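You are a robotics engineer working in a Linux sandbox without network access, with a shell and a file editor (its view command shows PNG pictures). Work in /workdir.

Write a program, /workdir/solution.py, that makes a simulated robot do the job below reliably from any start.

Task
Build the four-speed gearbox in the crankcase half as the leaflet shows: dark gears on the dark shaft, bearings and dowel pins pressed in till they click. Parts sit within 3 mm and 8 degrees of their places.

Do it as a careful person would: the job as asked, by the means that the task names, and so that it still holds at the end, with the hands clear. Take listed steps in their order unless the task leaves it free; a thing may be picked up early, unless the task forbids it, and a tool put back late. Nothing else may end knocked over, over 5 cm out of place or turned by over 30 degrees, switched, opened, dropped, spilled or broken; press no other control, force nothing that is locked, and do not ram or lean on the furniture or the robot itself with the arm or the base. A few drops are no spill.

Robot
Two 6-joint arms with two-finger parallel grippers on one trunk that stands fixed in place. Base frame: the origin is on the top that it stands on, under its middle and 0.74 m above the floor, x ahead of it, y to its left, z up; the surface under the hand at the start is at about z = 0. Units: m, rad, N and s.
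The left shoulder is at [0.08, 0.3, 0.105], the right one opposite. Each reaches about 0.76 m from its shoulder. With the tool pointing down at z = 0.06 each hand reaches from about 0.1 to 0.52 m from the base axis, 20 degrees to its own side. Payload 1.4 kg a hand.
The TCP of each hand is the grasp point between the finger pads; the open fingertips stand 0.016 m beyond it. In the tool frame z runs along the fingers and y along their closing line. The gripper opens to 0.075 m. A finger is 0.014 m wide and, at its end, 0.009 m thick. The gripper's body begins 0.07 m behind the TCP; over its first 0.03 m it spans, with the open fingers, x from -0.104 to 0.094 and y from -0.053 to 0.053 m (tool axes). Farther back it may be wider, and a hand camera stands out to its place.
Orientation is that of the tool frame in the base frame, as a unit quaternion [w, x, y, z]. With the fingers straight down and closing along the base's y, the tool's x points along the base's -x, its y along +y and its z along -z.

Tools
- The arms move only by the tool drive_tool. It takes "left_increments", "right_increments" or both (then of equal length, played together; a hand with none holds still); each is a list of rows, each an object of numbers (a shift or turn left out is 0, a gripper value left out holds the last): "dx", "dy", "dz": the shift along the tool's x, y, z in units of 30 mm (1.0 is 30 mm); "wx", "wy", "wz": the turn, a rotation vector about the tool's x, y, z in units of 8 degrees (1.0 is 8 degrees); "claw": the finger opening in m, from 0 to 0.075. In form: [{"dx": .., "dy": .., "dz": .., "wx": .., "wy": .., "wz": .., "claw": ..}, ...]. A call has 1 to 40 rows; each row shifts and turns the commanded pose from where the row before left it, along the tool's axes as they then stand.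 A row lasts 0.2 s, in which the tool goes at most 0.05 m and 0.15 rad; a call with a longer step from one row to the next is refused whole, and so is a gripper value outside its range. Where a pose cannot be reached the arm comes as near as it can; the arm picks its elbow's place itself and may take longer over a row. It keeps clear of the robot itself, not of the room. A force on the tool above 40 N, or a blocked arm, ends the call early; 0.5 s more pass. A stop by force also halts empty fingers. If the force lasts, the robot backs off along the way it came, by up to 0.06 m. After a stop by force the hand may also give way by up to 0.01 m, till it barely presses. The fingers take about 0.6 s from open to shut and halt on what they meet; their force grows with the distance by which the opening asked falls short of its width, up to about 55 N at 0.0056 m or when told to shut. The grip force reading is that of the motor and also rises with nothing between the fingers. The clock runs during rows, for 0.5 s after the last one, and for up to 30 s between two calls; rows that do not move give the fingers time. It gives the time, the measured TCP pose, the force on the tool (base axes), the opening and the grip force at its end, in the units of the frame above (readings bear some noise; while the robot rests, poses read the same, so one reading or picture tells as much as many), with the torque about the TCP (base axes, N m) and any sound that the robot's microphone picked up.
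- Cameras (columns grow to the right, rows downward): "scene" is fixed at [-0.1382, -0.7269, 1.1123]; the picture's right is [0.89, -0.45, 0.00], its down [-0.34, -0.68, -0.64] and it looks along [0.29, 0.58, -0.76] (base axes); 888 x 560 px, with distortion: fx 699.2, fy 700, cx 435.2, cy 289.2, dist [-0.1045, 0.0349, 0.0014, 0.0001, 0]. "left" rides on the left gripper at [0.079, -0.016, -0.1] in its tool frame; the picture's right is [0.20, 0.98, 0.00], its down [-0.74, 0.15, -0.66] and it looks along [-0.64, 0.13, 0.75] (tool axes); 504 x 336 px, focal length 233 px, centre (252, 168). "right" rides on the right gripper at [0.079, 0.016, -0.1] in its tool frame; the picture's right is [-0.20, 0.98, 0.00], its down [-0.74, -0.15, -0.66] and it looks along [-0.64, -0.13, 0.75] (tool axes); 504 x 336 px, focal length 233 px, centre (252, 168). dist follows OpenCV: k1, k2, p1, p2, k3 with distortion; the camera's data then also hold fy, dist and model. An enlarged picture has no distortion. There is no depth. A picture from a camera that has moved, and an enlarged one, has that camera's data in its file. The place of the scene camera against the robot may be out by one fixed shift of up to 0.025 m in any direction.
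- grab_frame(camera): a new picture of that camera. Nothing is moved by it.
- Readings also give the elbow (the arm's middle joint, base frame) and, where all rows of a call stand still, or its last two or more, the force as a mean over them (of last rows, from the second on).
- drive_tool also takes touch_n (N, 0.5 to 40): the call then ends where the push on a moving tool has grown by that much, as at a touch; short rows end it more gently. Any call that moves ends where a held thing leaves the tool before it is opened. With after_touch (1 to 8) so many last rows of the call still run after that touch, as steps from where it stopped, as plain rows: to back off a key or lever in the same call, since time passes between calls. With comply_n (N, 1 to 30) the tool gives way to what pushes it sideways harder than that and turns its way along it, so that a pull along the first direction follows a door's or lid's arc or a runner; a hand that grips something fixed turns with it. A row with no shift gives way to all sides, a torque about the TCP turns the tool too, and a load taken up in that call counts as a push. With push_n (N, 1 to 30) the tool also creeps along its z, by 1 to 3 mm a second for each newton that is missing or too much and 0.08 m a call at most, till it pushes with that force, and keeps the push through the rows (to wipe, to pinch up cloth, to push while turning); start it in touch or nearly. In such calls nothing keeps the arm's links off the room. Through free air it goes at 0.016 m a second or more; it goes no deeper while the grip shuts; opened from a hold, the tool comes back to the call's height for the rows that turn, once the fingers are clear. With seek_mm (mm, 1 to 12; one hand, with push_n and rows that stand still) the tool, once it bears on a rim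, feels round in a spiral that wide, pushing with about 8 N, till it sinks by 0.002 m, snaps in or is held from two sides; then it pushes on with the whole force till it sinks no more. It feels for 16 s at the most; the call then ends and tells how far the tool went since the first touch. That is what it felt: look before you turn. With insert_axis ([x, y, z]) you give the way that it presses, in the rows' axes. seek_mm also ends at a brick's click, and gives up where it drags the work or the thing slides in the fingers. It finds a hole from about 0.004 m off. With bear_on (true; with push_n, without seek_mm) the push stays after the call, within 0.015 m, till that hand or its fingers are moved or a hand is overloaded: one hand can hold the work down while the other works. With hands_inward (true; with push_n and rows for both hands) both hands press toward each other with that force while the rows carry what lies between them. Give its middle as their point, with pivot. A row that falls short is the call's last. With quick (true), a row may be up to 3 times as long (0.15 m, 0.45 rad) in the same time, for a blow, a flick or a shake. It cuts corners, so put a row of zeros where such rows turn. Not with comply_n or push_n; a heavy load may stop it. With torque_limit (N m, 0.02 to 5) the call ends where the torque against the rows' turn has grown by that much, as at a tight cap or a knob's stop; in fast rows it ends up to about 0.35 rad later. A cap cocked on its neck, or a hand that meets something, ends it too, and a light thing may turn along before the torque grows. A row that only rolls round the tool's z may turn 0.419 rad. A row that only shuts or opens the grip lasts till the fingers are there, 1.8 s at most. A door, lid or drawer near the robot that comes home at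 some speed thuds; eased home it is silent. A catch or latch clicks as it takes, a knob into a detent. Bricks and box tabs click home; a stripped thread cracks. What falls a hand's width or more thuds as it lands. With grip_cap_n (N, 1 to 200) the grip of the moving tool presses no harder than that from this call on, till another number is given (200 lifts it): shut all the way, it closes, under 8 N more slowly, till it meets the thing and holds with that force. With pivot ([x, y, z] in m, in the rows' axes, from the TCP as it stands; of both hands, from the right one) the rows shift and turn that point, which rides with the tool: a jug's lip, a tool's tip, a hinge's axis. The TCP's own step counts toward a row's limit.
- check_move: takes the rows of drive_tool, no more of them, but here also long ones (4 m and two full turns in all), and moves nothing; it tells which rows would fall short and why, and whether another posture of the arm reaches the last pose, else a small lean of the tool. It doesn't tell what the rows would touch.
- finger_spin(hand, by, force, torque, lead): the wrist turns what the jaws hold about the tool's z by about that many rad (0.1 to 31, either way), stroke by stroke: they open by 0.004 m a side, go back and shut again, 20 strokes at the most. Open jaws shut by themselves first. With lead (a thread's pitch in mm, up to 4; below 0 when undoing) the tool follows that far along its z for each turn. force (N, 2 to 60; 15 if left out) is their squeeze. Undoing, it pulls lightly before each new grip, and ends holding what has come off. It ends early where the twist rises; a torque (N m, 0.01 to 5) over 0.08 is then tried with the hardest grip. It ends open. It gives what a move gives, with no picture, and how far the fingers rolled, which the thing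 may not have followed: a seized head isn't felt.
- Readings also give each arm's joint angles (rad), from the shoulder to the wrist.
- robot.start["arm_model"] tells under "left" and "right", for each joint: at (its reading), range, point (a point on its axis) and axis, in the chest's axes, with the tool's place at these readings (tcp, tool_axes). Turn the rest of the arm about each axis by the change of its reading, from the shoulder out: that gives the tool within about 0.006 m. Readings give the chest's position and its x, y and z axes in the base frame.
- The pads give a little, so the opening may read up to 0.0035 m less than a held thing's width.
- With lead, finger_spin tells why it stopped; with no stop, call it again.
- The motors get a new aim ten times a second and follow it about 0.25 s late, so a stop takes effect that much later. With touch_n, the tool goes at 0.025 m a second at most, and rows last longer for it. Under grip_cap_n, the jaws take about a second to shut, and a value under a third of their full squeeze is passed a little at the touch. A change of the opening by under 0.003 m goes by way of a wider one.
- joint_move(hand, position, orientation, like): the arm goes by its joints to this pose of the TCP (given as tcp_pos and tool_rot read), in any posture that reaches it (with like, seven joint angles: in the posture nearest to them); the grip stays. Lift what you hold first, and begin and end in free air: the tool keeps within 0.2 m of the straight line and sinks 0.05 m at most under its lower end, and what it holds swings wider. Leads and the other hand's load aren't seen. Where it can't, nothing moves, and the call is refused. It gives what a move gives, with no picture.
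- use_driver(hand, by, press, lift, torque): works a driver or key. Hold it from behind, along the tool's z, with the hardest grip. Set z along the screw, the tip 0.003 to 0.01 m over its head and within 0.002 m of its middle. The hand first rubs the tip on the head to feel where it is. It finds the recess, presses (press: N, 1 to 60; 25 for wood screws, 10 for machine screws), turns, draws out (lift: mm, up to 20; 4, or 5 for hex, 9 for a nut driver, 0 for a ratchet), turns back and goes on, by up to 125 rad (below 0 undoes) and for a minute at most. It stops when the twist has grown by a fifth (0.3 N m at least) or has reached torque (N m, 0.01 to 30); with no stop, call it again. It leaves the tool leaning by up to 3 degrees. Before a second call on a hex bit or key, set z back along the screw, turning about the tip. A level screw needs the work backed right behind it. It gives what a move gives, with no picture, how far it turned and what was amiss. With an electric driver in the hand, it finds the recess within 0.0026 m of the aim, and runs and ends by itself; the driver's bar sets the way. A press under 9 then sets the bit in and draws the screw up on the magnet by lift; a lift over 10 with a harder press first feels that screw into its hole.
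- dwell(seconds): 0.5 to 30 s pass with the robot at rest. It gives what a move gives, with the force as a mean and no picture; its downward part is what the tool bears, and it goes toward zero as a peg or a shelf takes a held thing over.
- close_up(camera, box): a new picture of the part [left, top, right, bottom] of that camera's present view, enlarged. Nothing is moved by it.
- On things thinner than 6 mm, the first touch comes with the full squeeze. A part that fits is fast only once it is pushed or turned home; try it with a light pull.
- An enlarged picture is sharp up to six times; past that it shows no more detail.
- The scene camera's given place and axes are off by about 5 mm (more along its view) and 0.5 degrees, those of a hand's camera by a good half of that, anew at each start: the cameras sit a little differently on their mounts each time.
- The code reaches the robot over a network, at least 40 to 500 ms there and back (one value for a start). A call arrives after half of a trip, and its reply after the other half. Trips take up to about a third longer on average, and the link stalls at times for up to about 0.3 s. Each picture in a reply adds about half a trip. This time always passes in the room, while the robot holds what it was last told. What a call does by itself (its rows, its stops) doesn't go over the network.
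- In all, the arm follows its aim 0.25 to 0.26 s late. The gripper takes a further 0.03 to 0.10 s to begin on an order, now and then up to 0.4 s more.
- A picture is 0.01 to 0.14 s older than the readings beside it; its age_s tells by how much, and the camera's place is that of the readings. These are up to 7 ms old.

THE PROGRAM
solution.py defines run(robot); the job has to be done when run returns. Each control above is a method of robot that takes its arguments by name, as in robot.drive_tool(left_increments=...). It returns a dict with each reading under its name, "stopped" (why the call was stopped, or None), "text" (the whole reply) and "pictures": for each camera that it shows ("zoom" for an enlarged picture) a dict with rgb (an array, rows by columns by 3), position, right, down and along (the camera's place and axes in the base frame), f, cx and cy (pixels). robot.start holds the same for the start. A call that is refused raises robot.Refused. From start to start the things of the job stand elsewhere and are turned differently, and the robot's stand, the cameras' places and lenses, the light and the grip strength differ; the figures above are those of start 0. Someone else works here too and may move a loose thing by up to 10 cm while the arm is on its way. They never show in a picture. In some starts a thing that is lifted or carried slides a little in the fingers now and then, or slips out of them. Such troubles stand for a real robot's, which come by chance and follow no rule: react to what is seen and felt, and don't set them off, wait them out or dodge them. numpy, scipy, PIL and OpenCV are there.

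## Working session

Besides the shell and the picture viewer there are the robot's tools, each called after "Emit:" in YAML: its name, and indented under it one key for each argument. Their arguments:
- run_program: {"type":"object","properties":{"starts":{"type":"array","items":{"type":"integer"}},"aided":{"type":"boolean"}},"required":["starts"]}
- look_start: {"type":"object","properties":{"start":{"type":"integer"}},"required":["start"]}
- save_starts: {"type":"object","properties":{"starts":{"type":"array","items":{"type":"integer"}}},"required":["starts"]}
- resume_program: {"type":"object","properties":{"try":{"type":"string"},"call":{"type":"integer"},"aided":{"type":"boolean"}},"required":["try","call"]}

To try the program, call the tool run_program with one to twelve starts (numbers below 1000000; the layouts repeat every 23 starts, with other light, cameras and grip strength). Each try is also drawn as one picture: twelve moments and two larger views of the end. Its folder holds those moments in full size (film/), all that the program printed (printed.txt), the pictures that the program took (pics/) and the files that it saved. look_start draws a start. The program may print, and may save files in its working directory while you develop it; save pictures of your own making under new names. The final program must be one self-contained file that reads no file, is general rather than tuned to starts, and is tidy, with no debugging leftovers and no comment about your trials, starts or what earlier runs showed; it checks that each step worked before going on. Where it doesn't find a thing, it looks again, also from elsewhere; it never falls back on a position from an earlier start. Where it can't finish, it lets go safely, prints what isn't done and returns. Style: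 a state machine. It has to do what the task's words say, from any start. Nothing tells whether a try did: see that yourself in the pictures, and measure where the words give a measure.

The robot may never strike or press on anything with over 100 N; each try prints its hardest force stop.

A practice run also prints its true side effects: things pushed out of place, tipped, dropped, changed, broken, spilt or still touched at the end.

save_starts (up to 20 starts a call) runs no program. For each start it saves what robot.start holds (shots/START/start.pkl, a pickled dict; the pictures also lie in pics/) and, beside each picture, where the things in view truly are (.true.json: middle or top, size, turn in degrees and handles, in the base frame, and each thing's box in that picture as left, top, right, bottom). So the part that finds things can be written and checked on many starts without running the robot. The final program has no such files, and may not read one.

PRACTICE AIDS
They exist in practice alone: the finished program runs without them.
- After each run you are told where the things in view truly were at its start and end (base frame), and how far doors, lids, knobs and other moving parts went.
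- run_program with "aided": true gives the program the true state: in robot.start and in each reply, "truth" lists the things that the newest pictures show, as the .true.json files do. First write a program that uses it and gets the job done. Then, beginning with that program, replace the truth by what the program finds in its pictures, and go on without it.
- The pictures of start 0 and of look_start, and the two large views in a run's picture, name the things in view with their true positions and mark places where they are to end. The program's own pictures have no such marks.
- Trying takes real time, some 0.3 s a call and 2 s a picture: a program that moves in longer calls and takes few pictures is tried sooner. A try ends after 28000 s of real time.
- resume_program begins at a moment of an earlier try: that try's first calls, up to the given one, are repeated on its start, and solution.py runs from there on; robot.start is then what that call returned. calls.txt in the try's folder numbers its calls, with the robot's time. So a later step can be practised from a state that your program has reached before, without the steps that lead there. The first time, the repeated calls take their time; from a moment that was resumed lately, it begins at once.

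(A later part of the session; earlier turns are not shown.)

View /workdir/dev/a.png

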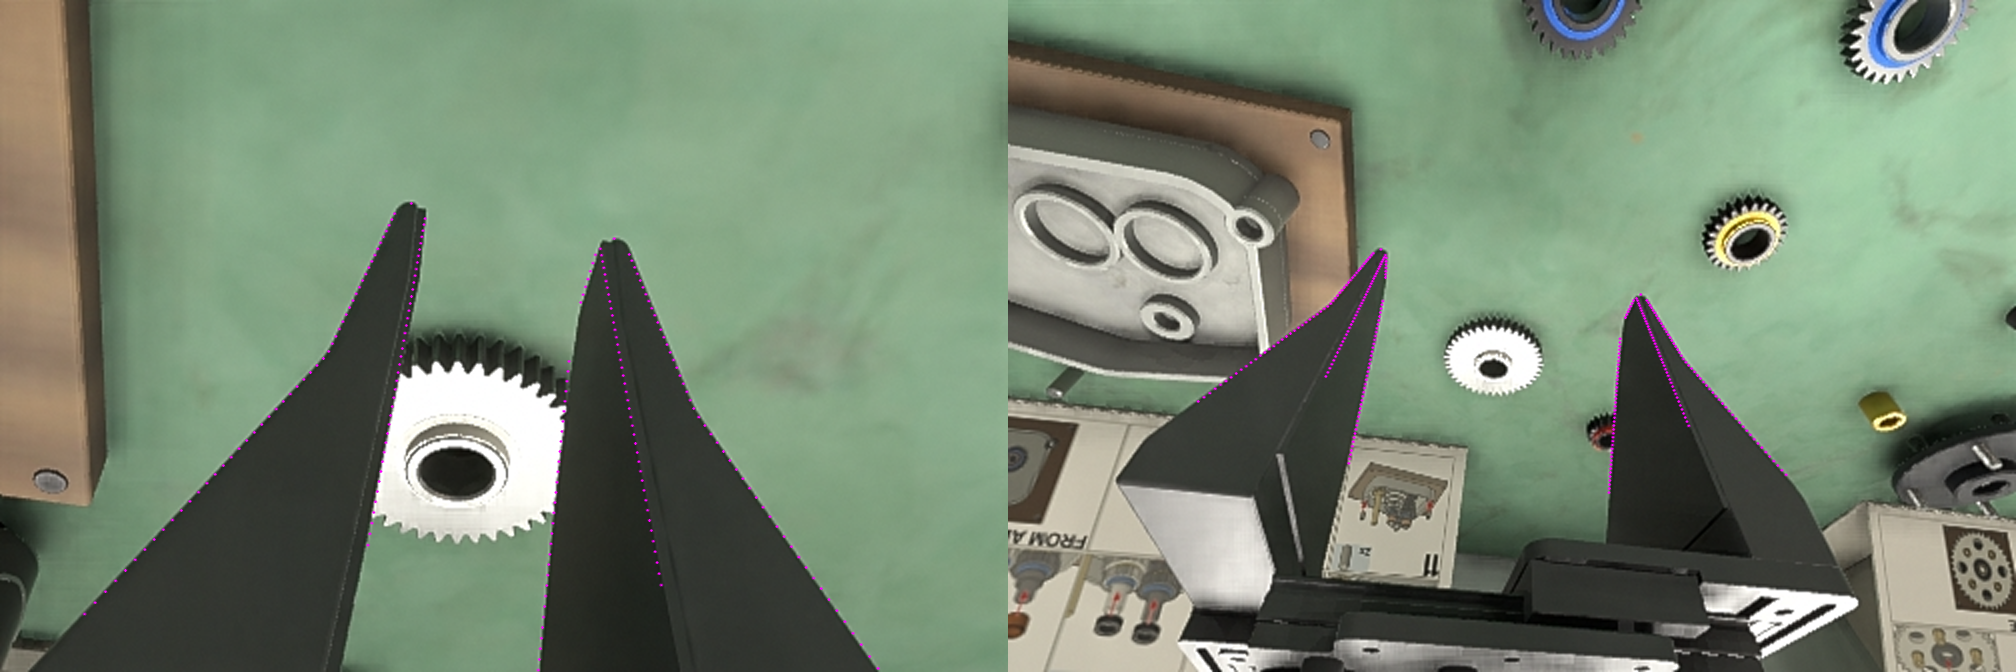

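```bash
cd /workdir && ls -la . src dev runs && wc -l src/* dev/*.py
```

```text
.:
total 44
drwxr-xr-x  8 agent agent 4096 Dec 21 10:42 .
drwxr-xr-x 22 root  root  4096 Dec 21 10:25 ..
drwxr-xr-x  2 agent agent 4096 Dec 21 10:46 dev
drwxr-xr-x  2 agent agent 4096 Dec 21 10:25 pics
drwxr-xr-x 11 agent agent 4096 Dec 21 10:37 runs
drwxr-xr-x 14 agent agent 4096 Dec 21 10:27 shots
-rw-r--r--  1 agent agent 6872 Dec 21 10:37 solution.py
drwxr-xr-x  2 agent agent 4096 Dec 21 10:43 src
drwxr-xr-x  3 agent agent 4096 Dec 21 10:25 start0

dev:
total 25632
drwxr-xr-x 2 agent agent    4096 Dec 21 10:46 .
drwxr-xr-x 8 agent agent    4096 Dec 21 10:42 ..
-rw-r--r-- 1 agent agent 1439328 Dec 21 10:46 a.png
-rw-r--r-- 1 agent agent 4731320 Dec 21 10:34 b.png
-rw-r--r-- 1 agent agent 5083445 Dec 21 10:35 ba0.pkl
-rw-r--r-- 1 agent agent 6580712 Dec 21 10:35 ba1.pkl
-rw-r--r-- 1 agent agent    4460 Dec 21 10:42 ba2.pkl
-rw-r--r-- 1 agent agent    4591 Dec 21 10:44 ba3.pkl
-rw-r--r-- 1 agent agent     696 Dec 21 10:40 data.py
-rw-r--r-- 1 agent agent    1489 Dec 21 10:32 e2.py
-rw-r--r-- 1 agent agent    2372 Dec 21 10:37 e3.py
-rw-r--r-- 1 agent agent    1688 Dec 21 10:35 g1.py
-rw-r--r-- 1 agent agent    1779 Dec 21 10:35 g2.py
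-rw-r--r-- 1 agent agent    2752 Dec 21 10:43 g3.py
-rw-r--r-- 1 agent agent    1754 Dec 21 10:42 g4.py
-rw-r--r-- 1 agent agent    2278 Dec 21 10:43 g5.py
-rw-r--r-- 1 agent agent    3043 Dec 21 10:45 g6.py
-rw-r--r-- 1 agent agent    1292 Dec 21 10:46 g7.py
-rw-r--r-- 1 agent agent    2834 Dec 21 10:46 g8.py
-rw-r--r-- 1 agent agent    1002 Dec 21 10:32 k0.py
-rw-r--r-- 1 agent agent 3412989 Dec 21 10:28 leaflet.png
-rw-r--r-- 1 agent agent    4500 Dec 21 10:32 lib0.py
-rw-r--r-- 1 agent agent 4877265 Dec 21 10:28 m1.png
-rw-r--r-- 1 agent agent     736 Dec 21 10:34 mont.py
-rw-r--r-- 1 agent agent    1019 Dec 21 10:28 rect.py
-rw-r--r-- 1 agent agent     585 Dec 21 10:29 t1.py
-rw-r--r-- 1 agent agent     390 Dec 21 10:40 v1.py
-rw-r--r-- 1 agent agent     241 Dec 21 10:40 v2.py
-rw-r--r-- 1 agent agent    1484 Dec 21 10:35 vis0.py

runs:
total 44
drwxr-xr-x 11 agent agent 4096 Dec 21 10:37 .
drwxr-xr-x  8 agent agent 4096 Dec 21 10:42 ..
drwxr-xr-x  4 agent agent 4096 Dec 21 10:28 002_start0
drwxr-xr-x  4 agent agent 4096 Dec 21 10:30 003_start0
drwxr-xr-x  4 agent agent 4096 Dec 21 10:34 004_start0
drwxr-xr-x  4 agent agent 4096 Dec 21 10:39 005_start0
drwxr-xr-x  4 agent agent 4096 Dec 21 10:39 005_start10
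drwxr-xr-x  4 agent agent 4096 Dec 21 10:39 005_start11
drwxr-xr-x  4 agent agent 4096 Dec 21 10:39 005_start2
drwxr-xr-x  4 agent agent 4096 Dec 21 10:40 005_start4
drwxr-xr-x  4 agent agent 4096 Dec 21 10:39 005_start9

src:
total 32
drwxr-xr-x 2 agent agent  4096 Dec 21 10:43 .
drwxr-xr-x 8 agent agent  4096 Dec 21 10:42 ..
-rw-r--r-- 1 agent agent  1642 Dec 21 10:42 a_geometry.py
-rw-r--r-- 1 agent agent  6199 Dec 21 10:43 b_shapes.py
-rw-r--r-- 1 agent agent 10743 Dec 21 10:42 c_vision.py
   65 src/a_geometry.py
  121 src/b_shapes.py
  213 src/c_vision.py
   17 dev/data.py
   25 dev/e2.py
   45 dev/e3.py
   26 dev/g1.py
   28 dev/g2.py
   43 dev/g3.py
   22 dev/g4.py
   31 dev/g5.py
   45 dev/g6.py
   23 dev/g7.py
   50 dev/g8.py
   19 dev/k0.py
   84 dev/lib0.py
   12 dev/mont.py
   19 dev/rect.py
    7 dev/t1.py
    7 dev/v1.py
    7 dev/v2.py
   27 dev/vis0.py
  936 total
```

```bash
cd /workdir && cat src/a_geometry.py src/b_shapes.py src/c_vision.py
```

```text
"""Builds the four-speed gearbox in the crankcase half, in the leaflet's order."""
import copy
from dataclasses import dataclass, field

import cv2
import numpy as np
from scipy.spatial import ConvexHull
from scipy.spatial.transform import Rotation

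MM = 0.001
DEG = np.pi / 180
UP = np.array([0.0, 0.0, 1.0])


# ---------------------------------------------------------------- poses

def rotation(vector):
    return cv2.Rodrigues(np.array(vector, float))[0]


def rotation_vector(matrix):
    return Rotation.from_matrix(matrix).as_rotvec()


def pose(position=(0, 0, 0), axes=np.eye(3)):
    result = np.eye(4)
    result[:3, :3], result[:3, 3] = axes, position
    return result


def turn(vector):
    return pose(axes=rotation(vector))


def inverse(frame):
    return pose(-frame[:3, :3].T @ frame[:3, 3], frame[:3, :3].T)


def apply(frame, points):
    return np.asarray(points, float) @ frame[:3, :3].T + frame[:3, 3]


def nudged(frame, twist):
    """The frame shifted and turned along its own axes."""
    return frame @ pose(twist[:3], rotation(twist[3:]))


def twist_between(start, end):
    step = inverse(start) @ end
    return np.r_[step[:3, 3], rotation_vector(step[:3, :3])]


def unit(vectors):
    return vectors / np.maximum(np.linalg.norm(vectors, axis=-1, keepdims=True), 1e-12)


def swing(start, end):
    """The shortest rotation that takes one direction into another."""
    axis = np.cross(start, end)
    return rotation(unit(axis) * np.arctan2(np.linalg.norm(axis), start @ end))


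def lean(frame):
    """The angle between a frame's z and the vertical."""
    return np.arccos(np.clip(frame[2, 2], -1, 1))
# ---------------------------------------------------------------- shapes (sizes in mm)

def circle(radius, height, spacing, centre=(0, 0)):
    """Points and tangents round a level circle."""
    count = max(16, int(2 * np.pi * radius / spacing))
    angles = (np.arange(count) + 0.5) * 2 * np.pi / count
    outward = np.stack([np.cos(angles), np.sin(angles), 0 * angles], 1)
    return outward * radius + [*centre, height], np.cross(UP, outward)


def polyline(corners, spacing):
    """Points and tangents evenly spread along a chain of straight lines."""
    corners = np.asarray(corners, float)
    lengths = np.r_[0, np.cumsum(np.linalg.norm(np.diff(corners, axis=0), axis=1))]
    count = max(1, int(round(lengths[-1] / spacing)))
    stations = (np.arange(count) + 0.5) * lengths[-1] / count
    index = np.searchsorted(lengths, stations) - 1
    tangents = unit(corners[index + 1] - corners[index])
    return corners[index] + tangents * (stations - lengths[index])[:, None], tangents


def joined(curves):
    return np.vstack([points for points, _ in curves]), np.vstack([tangents for _, tangents in curves])


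class Convex:
    """The convex hull of some points."""

    def __init__(self, corners):
        self.corners = np.asarray(corners, float) * MM
        self.planes = np.unique(ConvexHull(self.corners).equations.round(7), axis=0)

    def distance(self, points):
        return (points @ self.planes[:, :3].T + self.planes[:, 3]).max(-1)

    def hides(self, points, eye, margin):
        height = points @ self.planes[:, :3].T + self.planes[:, 3] - margin
        rate = (eye - points) @ self.planes[:, :3].T
        crossing = -height / np.where(np.abs(rate) < 1e-12, 1e-12, rate)
        enter = np.where(rate < 0, crossing, 0).max(1)
        leave = np.where(rate >= 0, crossing, 1).min(1)
        return np.maximum(enter, 0) < np.minimum(leave, 1)


class Turned:
    """A body of revolution, from its profile (radius, height) taken from the top inside outward and down."""
    grain = 0.6 * MM

    def __init__(self, profile, teeth=0, face=0.0, spacing=2.0):
        self.profile = np.array(profile, float) * MM
        self.teeth, self.face, self.spacing = teeth, face * MM, spacing * MM
        self.radius, self.height = self.profile.max(0)
        self.middle = np.array([0, 0, self.height / 2])
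        self.drums = [(r0, z1, z0) for (r0, z0), (r1, z1) in zip(self.profile, self.profile[1:])
                      if r0 == r1 and z0 > z1]
        steps = unit(np.diff(self.profile, axis=0))
        normals = np.stack([-steps[:, 1], steps[:, 0]], 1)
        self.rims = []
        for index, (radius, height) in enumerate(self.profile):
            if radius > 0 and not (teeth and radius == self.radius):
                self.rims.append((*circle(radius, height, self.spacing), normals[max(index - 1, 0):index + 1]))
        self.flanks = self.tooth_flanks() if teeth else None

    def tooth_flanks(self):
        pitch, flanks = 2 * np.pi / self.teeth, []
        for tooth in range(self.teeth):
            for side in (-1, 1):
                ends = [(self.radius - 3.2 * MM, 0.40), (self.radius, 0.09)]
                flanks.append(polyline([(radius * np.cos((tooth + side * share) * pitch),
                                         radius * np.sin((tooth + side * share) * pitch), self.face)
                                        for radius, share in ends], self.spacing))
        return joined(flanks)

    def edges(self, eye):
        curves = []
        for points, tangents, normals in self.rims:
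            sight = unit(eye - points)
            facing = (sight * np.cross(tangents, UP)).sum(1)[:, None] * normals[:, 0] + sight[:, 2:] * normals[:, 1]
            keep = facing.max(1) > 0.05
            curves.append((points[keep], tangents[keep]))
        for radius, low, high in self.drums:
            if high - low > 4 * MM and np.hypot(*eye[:2]) > radius and not (self.teeth and radius == self.radius):
                for side in (-1, 1):
                    angle = np.arctan2(eye[1], eye[0]) + side * np.arccos(radius / np.hypot(*eye[:2]))
                    foot = radius * np.array([np.cos(angle), np.sin(angle), 0])
                    curves.append(polyline([foot + low * UP, foot + high * UP], 0.75 * self.spacing))
        if self.teeth:
            curves.append(self.flanks)
        points, tangents = joined(curves)
        keep = ~self.hides(points, eye, -0.15 * MM)
        return points[keep], tangents[keep]

    def hides(self, points, eye, margin):
        ray = eye - points
        a, b = (ray[:, :2] ** 2).sum(1) + 1e-15, (points[:, :2] * ray[:, :2]).sum(1)
        rise = np.where(np.abs(ray[:, 2]) < 1e-9, 1e-9, ray[:, 2])
        hidden = np.zeros(len(points), bool)
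        for radius, low, high in self.drums:
            root = np.sqrt(np.maximum(b * b - a * ((points[:, :2] ** 2).sum(1) - (radius + margin) ** 2), 0))
            t0, t1 = (low - margin - points[:, 2]) / rise, (high + margin - points[:, 2]) / rise
            enter = np.maximum(np.maximum((-b - root) / a, np.minimum(t0, t1)), 0)
            hidden |= enter < np.minimum(np.minimum((-b + root) / a, np.maximum(t0, t1)), 1)
        return hidden


def ring(bore, radius, height, chamfer, marks=(), spacing=2.0):
    """A chamfered ring; marks are the radii of circles that show on its face."""
    top = [(r, height) for r in (bore + chamfer, *marks, radius - chamfer)]
    return Turned([(bore, height - chamfer), *top, (radius, height - chamfer), (radius, chamfer)], spacing=spacing)


def rounded(corners, inset):
    """The outline of a polygon whose corners (x, y, radius) are rounded, moved inward by inset."""
    corners, outline = np.array(corners, float), []
    for before, (x, y, radius), after in zip(np.roll(corners, 1, 0), corners, np.roll(corners, -1, 0)):
        a, b = unit(before[:2] - (x, y)), unit(after[:2] - (x, y))
        half = np.arccos(a @ b) / 2
        centre = (x, y) + unit(a + b) * radius / np.sin(half)
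        angles = np.arctan2(a[0], -a[1]) + np.linspace(0, np.pi - 2 * half, 7)
        outline += list(centre + (radius - inset) * np.stack([np.cos(angles), np.sin(angles)], 1))
    return np.array(outline)
# ---------------------------------------------------------------- fitting shapes to pictures

class View:
    """A picture, its lens, the pose of its camera and what hides things from it."""
    DIRECTIONS = 12

    def __init__(self, picture):
        left, _, right = np.linalg.svd(np.array([picture[key] for key in ("right", "down", "along")], float).T)
        self.pose = pose(picture["position"], left @ right)
        self.focal = np.array([picture["f"], picture.get("fy", picture["f"])], float)
        self.centre = np.array([picture["cx"], picture["cy"]]) - 0.5
        self.distortion = picture.get("dist")
        self.rgb = np.asarray(picture["rgb"], np.float32)
        self.size = np.array(self.rgb.shape[1::-1])
        self.blockers = []
        self.cache = {}

    @property
    def eye(self):
        return self.pose[:3, 3]

    def distort(self, plane):
        if self.distortion is None:
            return plane
        k1, k2, p1, p2, k3 = self.distortion
        x, y = np.clip(plane[..., 0], -1.3, 1.3), np.clip(plane[..., 1], -1.3, 1.3)
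        r2 = x * x + y * y
        gain = 1 + r2 * (k1 + r2 * (k2 + r2 * k3))
        return np.stack([x * gain + 2 * p1 * x * y + p2 * (r2 + 2 * x * x),
                         y * gain + p1 * (r2 + 2 * y * y) + 2 * p2 * x * y], -1)

    def project(self, points):
        local = apply(inverse(self.pose), points)
        return self.distort(local[..., :2] / np.maximum(local[..., 2:], 1e-4)) * self.focal + self.centre

    def on_plane(self, pixels, height):
        """Where the rays through these pixels meet a level plane."""
        wanted = (np.asarray(pixels, float) - self.centre) / self.focal
        plane = wanted
        for _ in range(6):
            plane = plane + wanted - self.distort(plane)
        rays = np.concatenate([plane, np.ones_like(plane[..., :1])], -1) @ self.pose[:3, :3].T
        return self.eye + rays * (height - self.eye[2]) / np.minimum(rays[..., 2:], -1e-3)

    def scale(self, point):
        """Pixels to a metre at this point."""
        return self.focal[0] / max((point - self.eye) @ self.pose[:3, 2], 0.02)

    def contains(self, pixels, border=2):
        return np.all((pixels >= border) & (pixels < self.size - border - 1), axis=-1)

    def sees(self, points):
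        clear = self.contains(self.project(points))
        for shape, frame in self.blockers:
            back = inverse(frame)
            clear &= ~shape.hides(apply(back, points), apply(back, self.eye), 0.7 * MM)
        return clear

    def gradients(self, shrink=1):
        """Colour gradients along x and y and the local brightness, as seven channels."""
        if ("gradients", shrink) not in self.cache:
            image = self.rgb
            if shrink > 1:
                image = cv2.resize(image, None, fx=1 / shrink, fy=1 / shrink, interpolation=cv2.INTER_AREA)
            image = cv2.GaussianBlur(image, (0, 0), 0.8)
            grey = image.mean(2, keepdims=True)
            image = grey + 2 * (image - grey)
            level = cv2.GaussianBlur(grey, (0, 0), 2.5) + 40
            self.cache["gradients", shrink] = (cv2.Sobel(image, -1, 1, 0, scale=1 / 8),
                                               cv2.Sobel(image, -1, 0, 1, scale=1 / 8), level)
        return self.cache["gradients", shrink]

    def edge_maps(self, shrink):
        """For each direction, how surely an edge with that normal runs by each pixel."""
        if ("maps", shrink) not in self.cache:
            gx, gy, level = self.gradients(shrink)
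            xx, xy, yy = (gx * gx).mean(2), (gx * gy).mean(2), (gy * gy).mean(2)
            size = np.sqrt(xx + yy)
            normal = 0.5 * np.arctan2(2 * xy, xx - yy)
            strength = edge_strength(size / level) * np.clip(size / (cv2.dilate(size, np.ones((3, 3))) + 1e-6), 0, 1) ** 3
            maps = []
            for k in range(self.DIRECTIONS):
                match = strength * np.maximum(np.cos(2 * (normal - k * np.pi / self.DIRECTIONS)), 0) ** 3
                maps.append(cv2.GaussianBlur(cv2.dilate(match.astype(np.float32), np.ones((2, 2))), (0, 0), 0.6))
            self.cache["maps", shrink] = np.array(maps)
        return self.cache["maps", shrink]

    def colours(self, points):
        """The colours at those of the points that are in sight."""
        pixels = np.rint(self.project(points[self.sees(points)])).astype(int)
        return self.rgb[pixels[:, 1], pixels[:, 0]]


def edge_strength(contrast):
    return contrast ** 2 / (contrast ** 2 + 0.018 ** 2)


def sample(image, pixels):
    pixels = pixels.astype(np.float32)
    return cv2.remap(image, pixels[..., 0], pixels[..., 1], cv2.INTER_LINEAR, borderMode=cv2.BORDER_REPLICATE)


def visible_edges(view, shape, frame):
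    """The points and directions of the shape's edges that the view shows, in the shape's frame."""
    points, tangents = shape.edges(apply(inverse(frame), view.eye))
    keep = view.sees(apply(frame, points))
    return points[keep], tangents[keep]


def image_edges(view, frame, points, tangents):
    pixels = view.project(apply(frame, points))
    along = unit(view.project(apply(frame, points + 0.1 * MM * tangents)) - pixels)
    return pixels, np.stack([-along[:, 1], along[:, 0]], 1)


def nearest_edges(view, pixels, normals, reach):
    """Across each outline point, the offset to the likeliest edge and that edge's strength."""
    gx, gy, level = view.gradients()
    steps = np.arange(-np.ceil(2 * reach) - 2, np.ceil(2 * reach) + 3)
    line = pixels[:, None] + steps[None, :, None] * normals[:, None]
    gx, gy, nx, ny = sample(gx, line), sample(gy, line), normals[:, 0, None, None], normals[:, 1, None, None]
    across = np.sqrt(((gx * nx + gy * ny) ** 2).mean(2))
    along = np.sqrt(((gy * nx - gx * ny) ** 2).mean(2))
    before, middle, after = across[:, :-2], across[:, 1:-1], across[:, 2:]
    contrast = middle / sample(level, line)[:, 1:-1]
    strength = edge_strength(contrast) * (middle ** 2 / (middle ** 2 + along[:, 1:-1] ** 2 + 1e-9)) ** 3
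    strength *= (middle >= before) & (middle > after)
    offset = steps[1:-1] + np.clip(0.5 * (before - after) / np.minimum(before + after - 2 * middle, -1e-6), -0.5, 0.5)
    best = np.argmax(strength * contrast ** 0.3 * np.exp(-0.5 * (offset / reach) ** 2), axis=1)
    rows = np.arange(len(pixels))
    return offset[rows, best], strength[rows, best]


@dataclass
class Fit:
    """A shape's pose, the share of its visible outline found there, and how well the pose is fixed."""
    frame: np.ndarray
    quality: float = 0.0
    count: int = 0
    information: np.ndarray = None


def refine(views, shape, frame, spread, reach, prior=None):
    """Moves a shape until its outline lies on the pictures' edges; spread is the prior's uncertainty."""
    prior = frame if prior is None else prior
    stiffness = np.diag(1 / np.asarray(spread, float) ** 2)
    result = Fit(frame)
    for number, width in enumerate(np.r_[np.geomspace(max(reach, 1.2), 1.2, 6), 1.2, 1.2]):
        if number % 3 == 0:
            outlines = [(view, *visible_edges(view, shape, frame)) for view in views]
            outlines = [outline for outline in outlines if len(outline[1]) >= 8]
            if not outlines:
                return result
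        slopes, offsets, strengths = [], [], []
        for view, points, tangents in outlines:
            pixels, normals = image_edges(view, frame, points, tangents)
            offset, strength = nearest_edges(view, pixels, normals, width)
            world = apply(frame, points)
            shift = np.stack([((view.project(world + 1e-5 * axis) - pixels) * normals).sum(1) / 1e-5
                              for axis in frame[:3, :3].T], 1)
            slopes.append(np.hstack([shift, np.cross(points, shift)]))
            offsets.append(offset)
            strengths.append(strength * view.contains(pixels))
        slope, offset, strength = np.vstack(slopes), np.concatenate(offsets), np.concatenate(strengths)
        step, pull = np.zeros(6), stiffness @ twist_between(frame, prior)
        for _ in range(3):
            weight = strength / (1 + ((offset - slope @ step) / width) ** 2) ** 2 / width ** 2
            information = slope.T @ (weight[:, None] * slope) * min(1.0, 80 / len(offset))
            push = slope.T @ (weight * offset) * min(1.0, 80 / len(offset))
            step = np.linalg.solve(information + stiffness, push + pull)
        frame = nudged(frame, step)
        quality = np.mean(strength * np.exp(-0.5 * ((offset - slope @ step) / 1.2) ** 2))
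        result = Fit(frame, float(quality), len(offset), information)
    return result


def best_shifts(view, shape, frame, radius, shrink, count):
    """Slides the outline over the picture by up to radius pixels; the best scores and their shifts."""
    points, tangents = visible_edges(view, shape, frame)
    if len(points) < 8:
        return []
    every = max(1, len(points) // 200)
    pixels, normals = image_edges(view, frame, points[::every], tangents[::every])
    maps = view.edge_maps(shrink)
    span = int(np.ceil(radius / shrink))
    bins = np.rint(np.arctan2(normals[:, 1], normals[:, 0]) / np.pi * view.DIRECTIONS).astype(int) % view.DIRECTIONS
    total = np.zeros((2 * span + 1, 2 * span + 1), np.float32)
    for (x, y), k in zip(np.rint((pixels + 0.5) / shrink).astype(int), bins):
        x0, y0 = max(x - span, 0), max(y - span, 0)
        patch = maps[k, y0:y + span + 1, x0:x + span + 1]
        x0, y0 = x0 - x + span, y0 - y + span
        total[y0:y0 + patch.shape[0], x0:x0 + patch.shape[1]] += patch
    rows, columns = np.nonzero(total >= cv2.dilate(total, np.ones((5, 5))))
    order = np.argsort(-total[rows, columns])[:count]
    return [(total[rows[i], columns[i]] / len(pixels), np.array([columns[i] - span, rows[i] - span]) * shrink)
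            for i in order]


def locate(view, shape, frame, spread, radius, variants=(), tries=3):
    """Finds a shape within radius (m) of a frame; variants are further frames to begin from."""
    anchor = apply(frame, shape.middle)
    scale = view.scale(anchor)
    shrink = int(np.clip(round(scale * shape.grain), 1, 4))
    starts = []
    for start in [frame, *variants]:
        for score, shift in best_shifts(view, shape, start, radius * scale, shrink, tries):
            middle = apply(start, shape.middle)
            depth = (middle - view.eye) @ view.pose[:3, 2]
            moved = middle + view.pose[:3, :2] @ (shift / view.focal) * depth
            starts.append((score, pose(moved - middle) @ start))
    starts.sort(key=lambda entry: -entry[0])
    fits = [refine([view], shape, start, spread, 2.0 * shrink, frame) for _, start in starts[:tries]]
    return max(fits, key=lambda fit: fit.quality, default=Fit(frame))
```

```bash
cd /workdir && cat dev/lib0.py dev/data.py dev/g3.py
```

```text
import numpy as np, pickle, time
from scipy.spatial.transform import Rotation as Rot
np.set_printoptions(precision=4,suppress=True,linewidth=170)
def q2R(q): return Rot.from_quat([q[1],q[2],q[3],q[0]]).as_matrix()
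def R2q(R):
    q=Rot.from_matrix(R).as_quat(); return [float(q[3]),float(q[0]),float(q[1]),float(q[2])]
def rv(v): return Rot.from_rotvec(v).as_matrix()
def lg(R): return Rot.from_matrix(R).as_rotvec()
def Rz(a): c,s=np.cos(a),np.sin(a); return np.array([[c,-s,0],[s,c,0],[0,0,1.]])
def Ry(a): c,s=np.cos(a),np.sin(a); return np.array([[c,0,s],[0,1,0],[-s,0,c]])
def Rx(a): c,s=np.cos(a),np.sin(a); return np.array([[1,0,0],[0,c,-s],[0,s,c]])
DOWN=np.diag([-1,1,-1.])
SIDE={'left':1,'right':-1}
LO=np.array([-2.583,-1.535,0.035,-1.535,0.035,-2.059]);HI=np.array([3.019,2.059,3.054,1.535,3.106,2.059])
def fk(h,q):
    s=SIDE[h]
    R=Rz(-s*q[0]);p=np.array([.06,.3*s,.105])+R@[.02,0,0]
    R=R@Ry(q[1]);p=p+R@[0,0,.264]
    R=R@Ry(q[2]-np.pi/2);p=p+R@[.245,0,.06]
    R=R@Ry(q[3]-np.pi/2);p=p+R@[0,0,-.074]
    R=R@Rx(s*(q[4]-np.pi/2))@Rz(s*q[5])@DOWN
    return p+R@[.044,0,.1662],R
def ik(h,p,R):
    s=SIDE[h]
    W=p-R@[.044,0,.1662]-[.06,.3*s,.105]
    yaw=np.arctan2(W[1],W[0]);r=np.hypot(W[0],W[1])-.02
    M=Rz(-yaw)@R@DOWN  # Ry(a)Rx(b)Rz(c)
    b=-np.arcsin(M[1,2]);a=np.arctan2(M[0,2],M[2,2]);c=np.arctan2(M[1,0],M[1,1])
    r+=.074*np.sin(a);z=W[2]+.074*np.cos(a)
    L2=np.hypot(.245,.06);d=np.hypot(r,z)
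    ce=(d*d-.264**2-L2**2)/(2*.264*L2)
    if abs(ce)>1: return None
    e=np.arccos(ce)
    q2=np.arctan2(r,z)-np.arctan2(L2*np.sin(e),.264+L2*ce)
    q3=e+np.arctan2(.06,.245)
    return np.array([-s*yaw,q2,q3,a+np.pi-q2-q3,s*b+np.pi/2,s*c])
def toolR(az,tilt): return Rz(np.radians(az))@Ry(-np.radians(tilt))@DOWN
def Q(r,h): q=r[h+'_joint angles']; return np.array(q[:2]+q[3:])
class Rig:
    def __init__(s,robot):
        s.r=robot;s.last=robot.start;s.log=[]
        s.cmd={h:(np.array(s.last[h+'_tcp_pos']),q2R(s.last[h+'_tool_rot'])) for h in SIDE}
    def call(s,name,tag='',**k):
        r=getattr(s.r,name)(**k)
        if 'time_s' in r: s.last=r
        s.log.append(dict(name=name,tag=tag,args=k,cmd=dict(s.cmd),state={k:v for k,v in s.last.items() if k!='pictures'},truth=r.get('truth'),pics=r['pictures']))
        return r
    def pose(s,h): return np.array(s.last[h+'_tcp_pos']),q2R(s.last[h+'_tool_rot'])
    def rows(s,h,poses):
        p,R=s.cmd[h];out=[]
        for p1,R1 in poses:
            d=R.T@(p1-p)/.03;w=lg(R.T@R1)/np.radians(8)
            out.append(dict(zip(['dx','dy','dz','wx','wy','wz'],map(float,list(d)+list(w)))));p,R=p1,R1
        s.cmd[h]=(p,R);return out
    def goq(s,h,q1,hold=3,claw=None,**k):
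        q0=ik(h,*s.cmd[h]);n=1
        while True:
            P=[fk(h,q0+(q1-q0)*i/n) for i in range(n+1)]
            if all(np.linalg.norm(a[0]-b[0])<.035 and np.linalg.norm(lg(a[1].T@b[1]))<.13 for a,b in zip(P,P[1:])):break
            n+=1
        rows=s.rows(h,P[1:])+[{} for _ in range(hold)]
        if claw is not None: rows[0]['claw']=claw
        for i in range(0,len(rows),40): r=s.call('drive_tool',**{h+'_increments':rows[i:i+40]},**k)
        if r['stopped']: print('STOP',r['stopped'])
        return r
    def go(s,h,p,R,**k):
        q=ik(h,np.array(p,float),R); assert q is not None and (q>LO).all() and (q<HI).all(),(p,q)
        return s.goq(h,q,**k)
    def line(s,h,p1,R1=None,step=.01,hold=2,claw=None,**k):
        p0,R0=s.cmd[h];R1=R0 if R1 is None else R1;w=lg(R0.T@R1);p1=np.array(p1,float)
        n=max(1,int(np.ceil(max(np.linalg.norm(p1-p0)/step,np.linalg.norm(w)/.1))))
        rows=s.rows(h,[(p0+(p1-p0)*i/n,R0@rv(w*i/n)) for i in range(1,n+1)])+[{} for _ in range(hold)]
        if claw is not None: rows[0]['claw']=claw
        return s.call('drive_tool',**{h+'_increments':rows},**k)
    def zoom(s,cam,pt,half,tag=''):
        if cam=='scene': c=s.r.start['pictures']['scene'];W,H=888,560
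        else:
            p,R=s.pose(cam);g=SIDE[cam];W,H=504,336
            c=dict(position=p+R@[.079,-g*.0165,-.1005],right=R@[g*.202,.9794,0],down=R@[-.738,g*.1524,-.657],along=R@[-.6433,g*.1326,.754],f=232.7,cx=252,cy=168)
        d=np.array(pt)-c['position'];z=d@c['along'];u=c['cx']+c['f']*(d@c['right'])/z;v=c['cy']+c['f']*(d@c['down'])/z
        hh=max(c['f']*half/z,H/12);hw=hh*W/H
        u=np.clip(u,hw,W-hw);v=np.clip(v,hh,H-hh)
        return s.call('close_up',tag=tag,camera=cam,box=[int(u-hw),int(v-hh),int(u+hw),int(v+hh)])
    def save(s): pickle.dump(s.log,open('log.pkl','wb'))
import glob,pickle,json,numpy as np,cv2
from vis0 import *
def pics(run):
    log=pickle.load(open(run+'/log.pkl','rb'))
    fs=[f for f in sorted(glob.glob(run+'/pics/*.png')) if '/000_' not in f]
    ls=[l for l in log if l['pics']]
    assert len(fs)==len(ls),(len(fs),len(ls))
    return [dict(file=f[:-4],tag=l['tag'],cam=l['args']['camera'],state=l['state'],truth=l['truth']) for f,l in zip(fs,ls)]
RUNS=sorted(glob.glob('/workdir/runs/005_start*'))
def zooms(name):
    out=[]
    for r in RUNS:
        for p in pics(r):
            if p['tag'].startswith('{'):
                t=json.loads(p['tag'])
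                if name in t['name']: p['t']=t;p['run']=r;out.append(p)
    return out
# parametric bundle adjustment on edges
import sys,pickle,json
sys.path.insert(0,'/workdir/dev')
exec(open('/workdir/src/a_geometry.py').read());exec(open('/workdir/src/b_shapes.py').read());exec(open('/workdir/src/c_vision.py').read())
np.set_printoptions(precision=2,suppress=True,linewidth=170)
def loadv(path):
    j=json.load(open(path+'.json'));j['rgb']=cv2.imread(path+'.png')[...,::-1].copy();return View(j)
def circ(x,y,r,z,n=40,a0=0,a1=2*np.pi):
    a=a0+(a1-a0)*(np.arange(n)+.5)/n
    return np.c_[x+r*np.cos(a),y+r*np.sin(a),np.full(n,z)]*MM,np.c_[-np.sin(a),np.cos(a),0*a]
def seg(p,q,n):
    p,q=np.array(p,float),np.array(q,float);t=(np.arange(n)[:,None]+.5)/n
    return (p+(q-p)*t)*MM,np.tile(unit(q-p),(n,1))
def join(L): return np.vstack([a for a,b in L]),np.vstack([b for a,b in L])
def ba(views,frames,model,par,free,widths,spread,vis=None,psig=5.):
    frames=list(frames);par=dict(par);f0=list(frames);p0=dict(par)
    for w in widths:
        n=len(free);H=np.zeros((n+6*len(views),)*2);g=np.zeros(len(H));qs=[]
        for i,(v,F) in enumerate(zip(views,frames)):
            eye=apply(inverse(F),v.eye);P,T=model(par,eye)
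            keep=v.sees(apply(F,P))
            if vis: keep&=vis(par,P,eye)
            P,T=P[keep],T[keep];px,nr=image_edges(v,F,P,T);off,st=nearest_edges(v,px,nr,w)
            W=apply(F,P);sh=np.stack([((v.project(W+1e-5*a)-px)*nr).sum(1)/1e-5 for a in F[:3,:3].T],1)
            J=np.zeros((len(P),len(H)));J[:,n+6*i:n+6*i+6]=np.hstack([sh,np.cross(P,sh)])
            for k,name in enumerate(free):
                for d in (1e-4,-1e-4,2e-6):
                    q=dict(par);q[name]+=d;Q=model(q,eye)[0]
                    if len(Q)==len(keep) and np.abs(Q[keep]-P).max()<1e-5: J[:,k]=((Q[keep]-P)*sh).sum(1)/d;break
            wt=st/(1+(off/w)**2)**2/w**2;H+=J.T@(wt[:,None]*J);g+=J.T@(wt*off);qs.append(np.mean(st*np.exp(-.5*(off/1.2)**2)))
            s=slice(n+6*i,n+6*i+6);K=np.diag(1/np.array(spread)**2);H[s,s]+=K;g[s]+=K@twist_between(F,f0[i])
        for k,name in enumerate(free): H[k,k]+=1/psig**2;g[k]+=(p0[name]-par[name])/psig**2
        x=np.linalg.solve(H,g)
        for k,name in enumerate(free): par[name]+=x[k]
        frames=[nudged(F,x[n+6*i:n+6*i+6]) for i,F in enumerate(frames)]
    sd=np.sqrt(np.diag(np.linalg.inv(H)))
    print(' '.join(f'{k}={par[k]:.2f}({sd[i]:.2f})' for i,k in enumerate(free)),'q',np.array(qs))
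    return frames,par
def draw(v,F,P,up=1,col=(255,0,255),im=None):
    if im is None: im=cv2.resize(np.clip(v.rgb[...,::-1],0,255).astype(np.uint8),None,fx=up,fy=up,interpolation=cv2.INTER_CUBIC)
    for u in (v.project(apply(F,P))+.5)*up-.5:
        if abs(u).max()<5000: cv2.circle(im,(int(u[0]*8),int(u[1]*8)),6,col,-1,cv2.LINE_AA,3)
    return im
```

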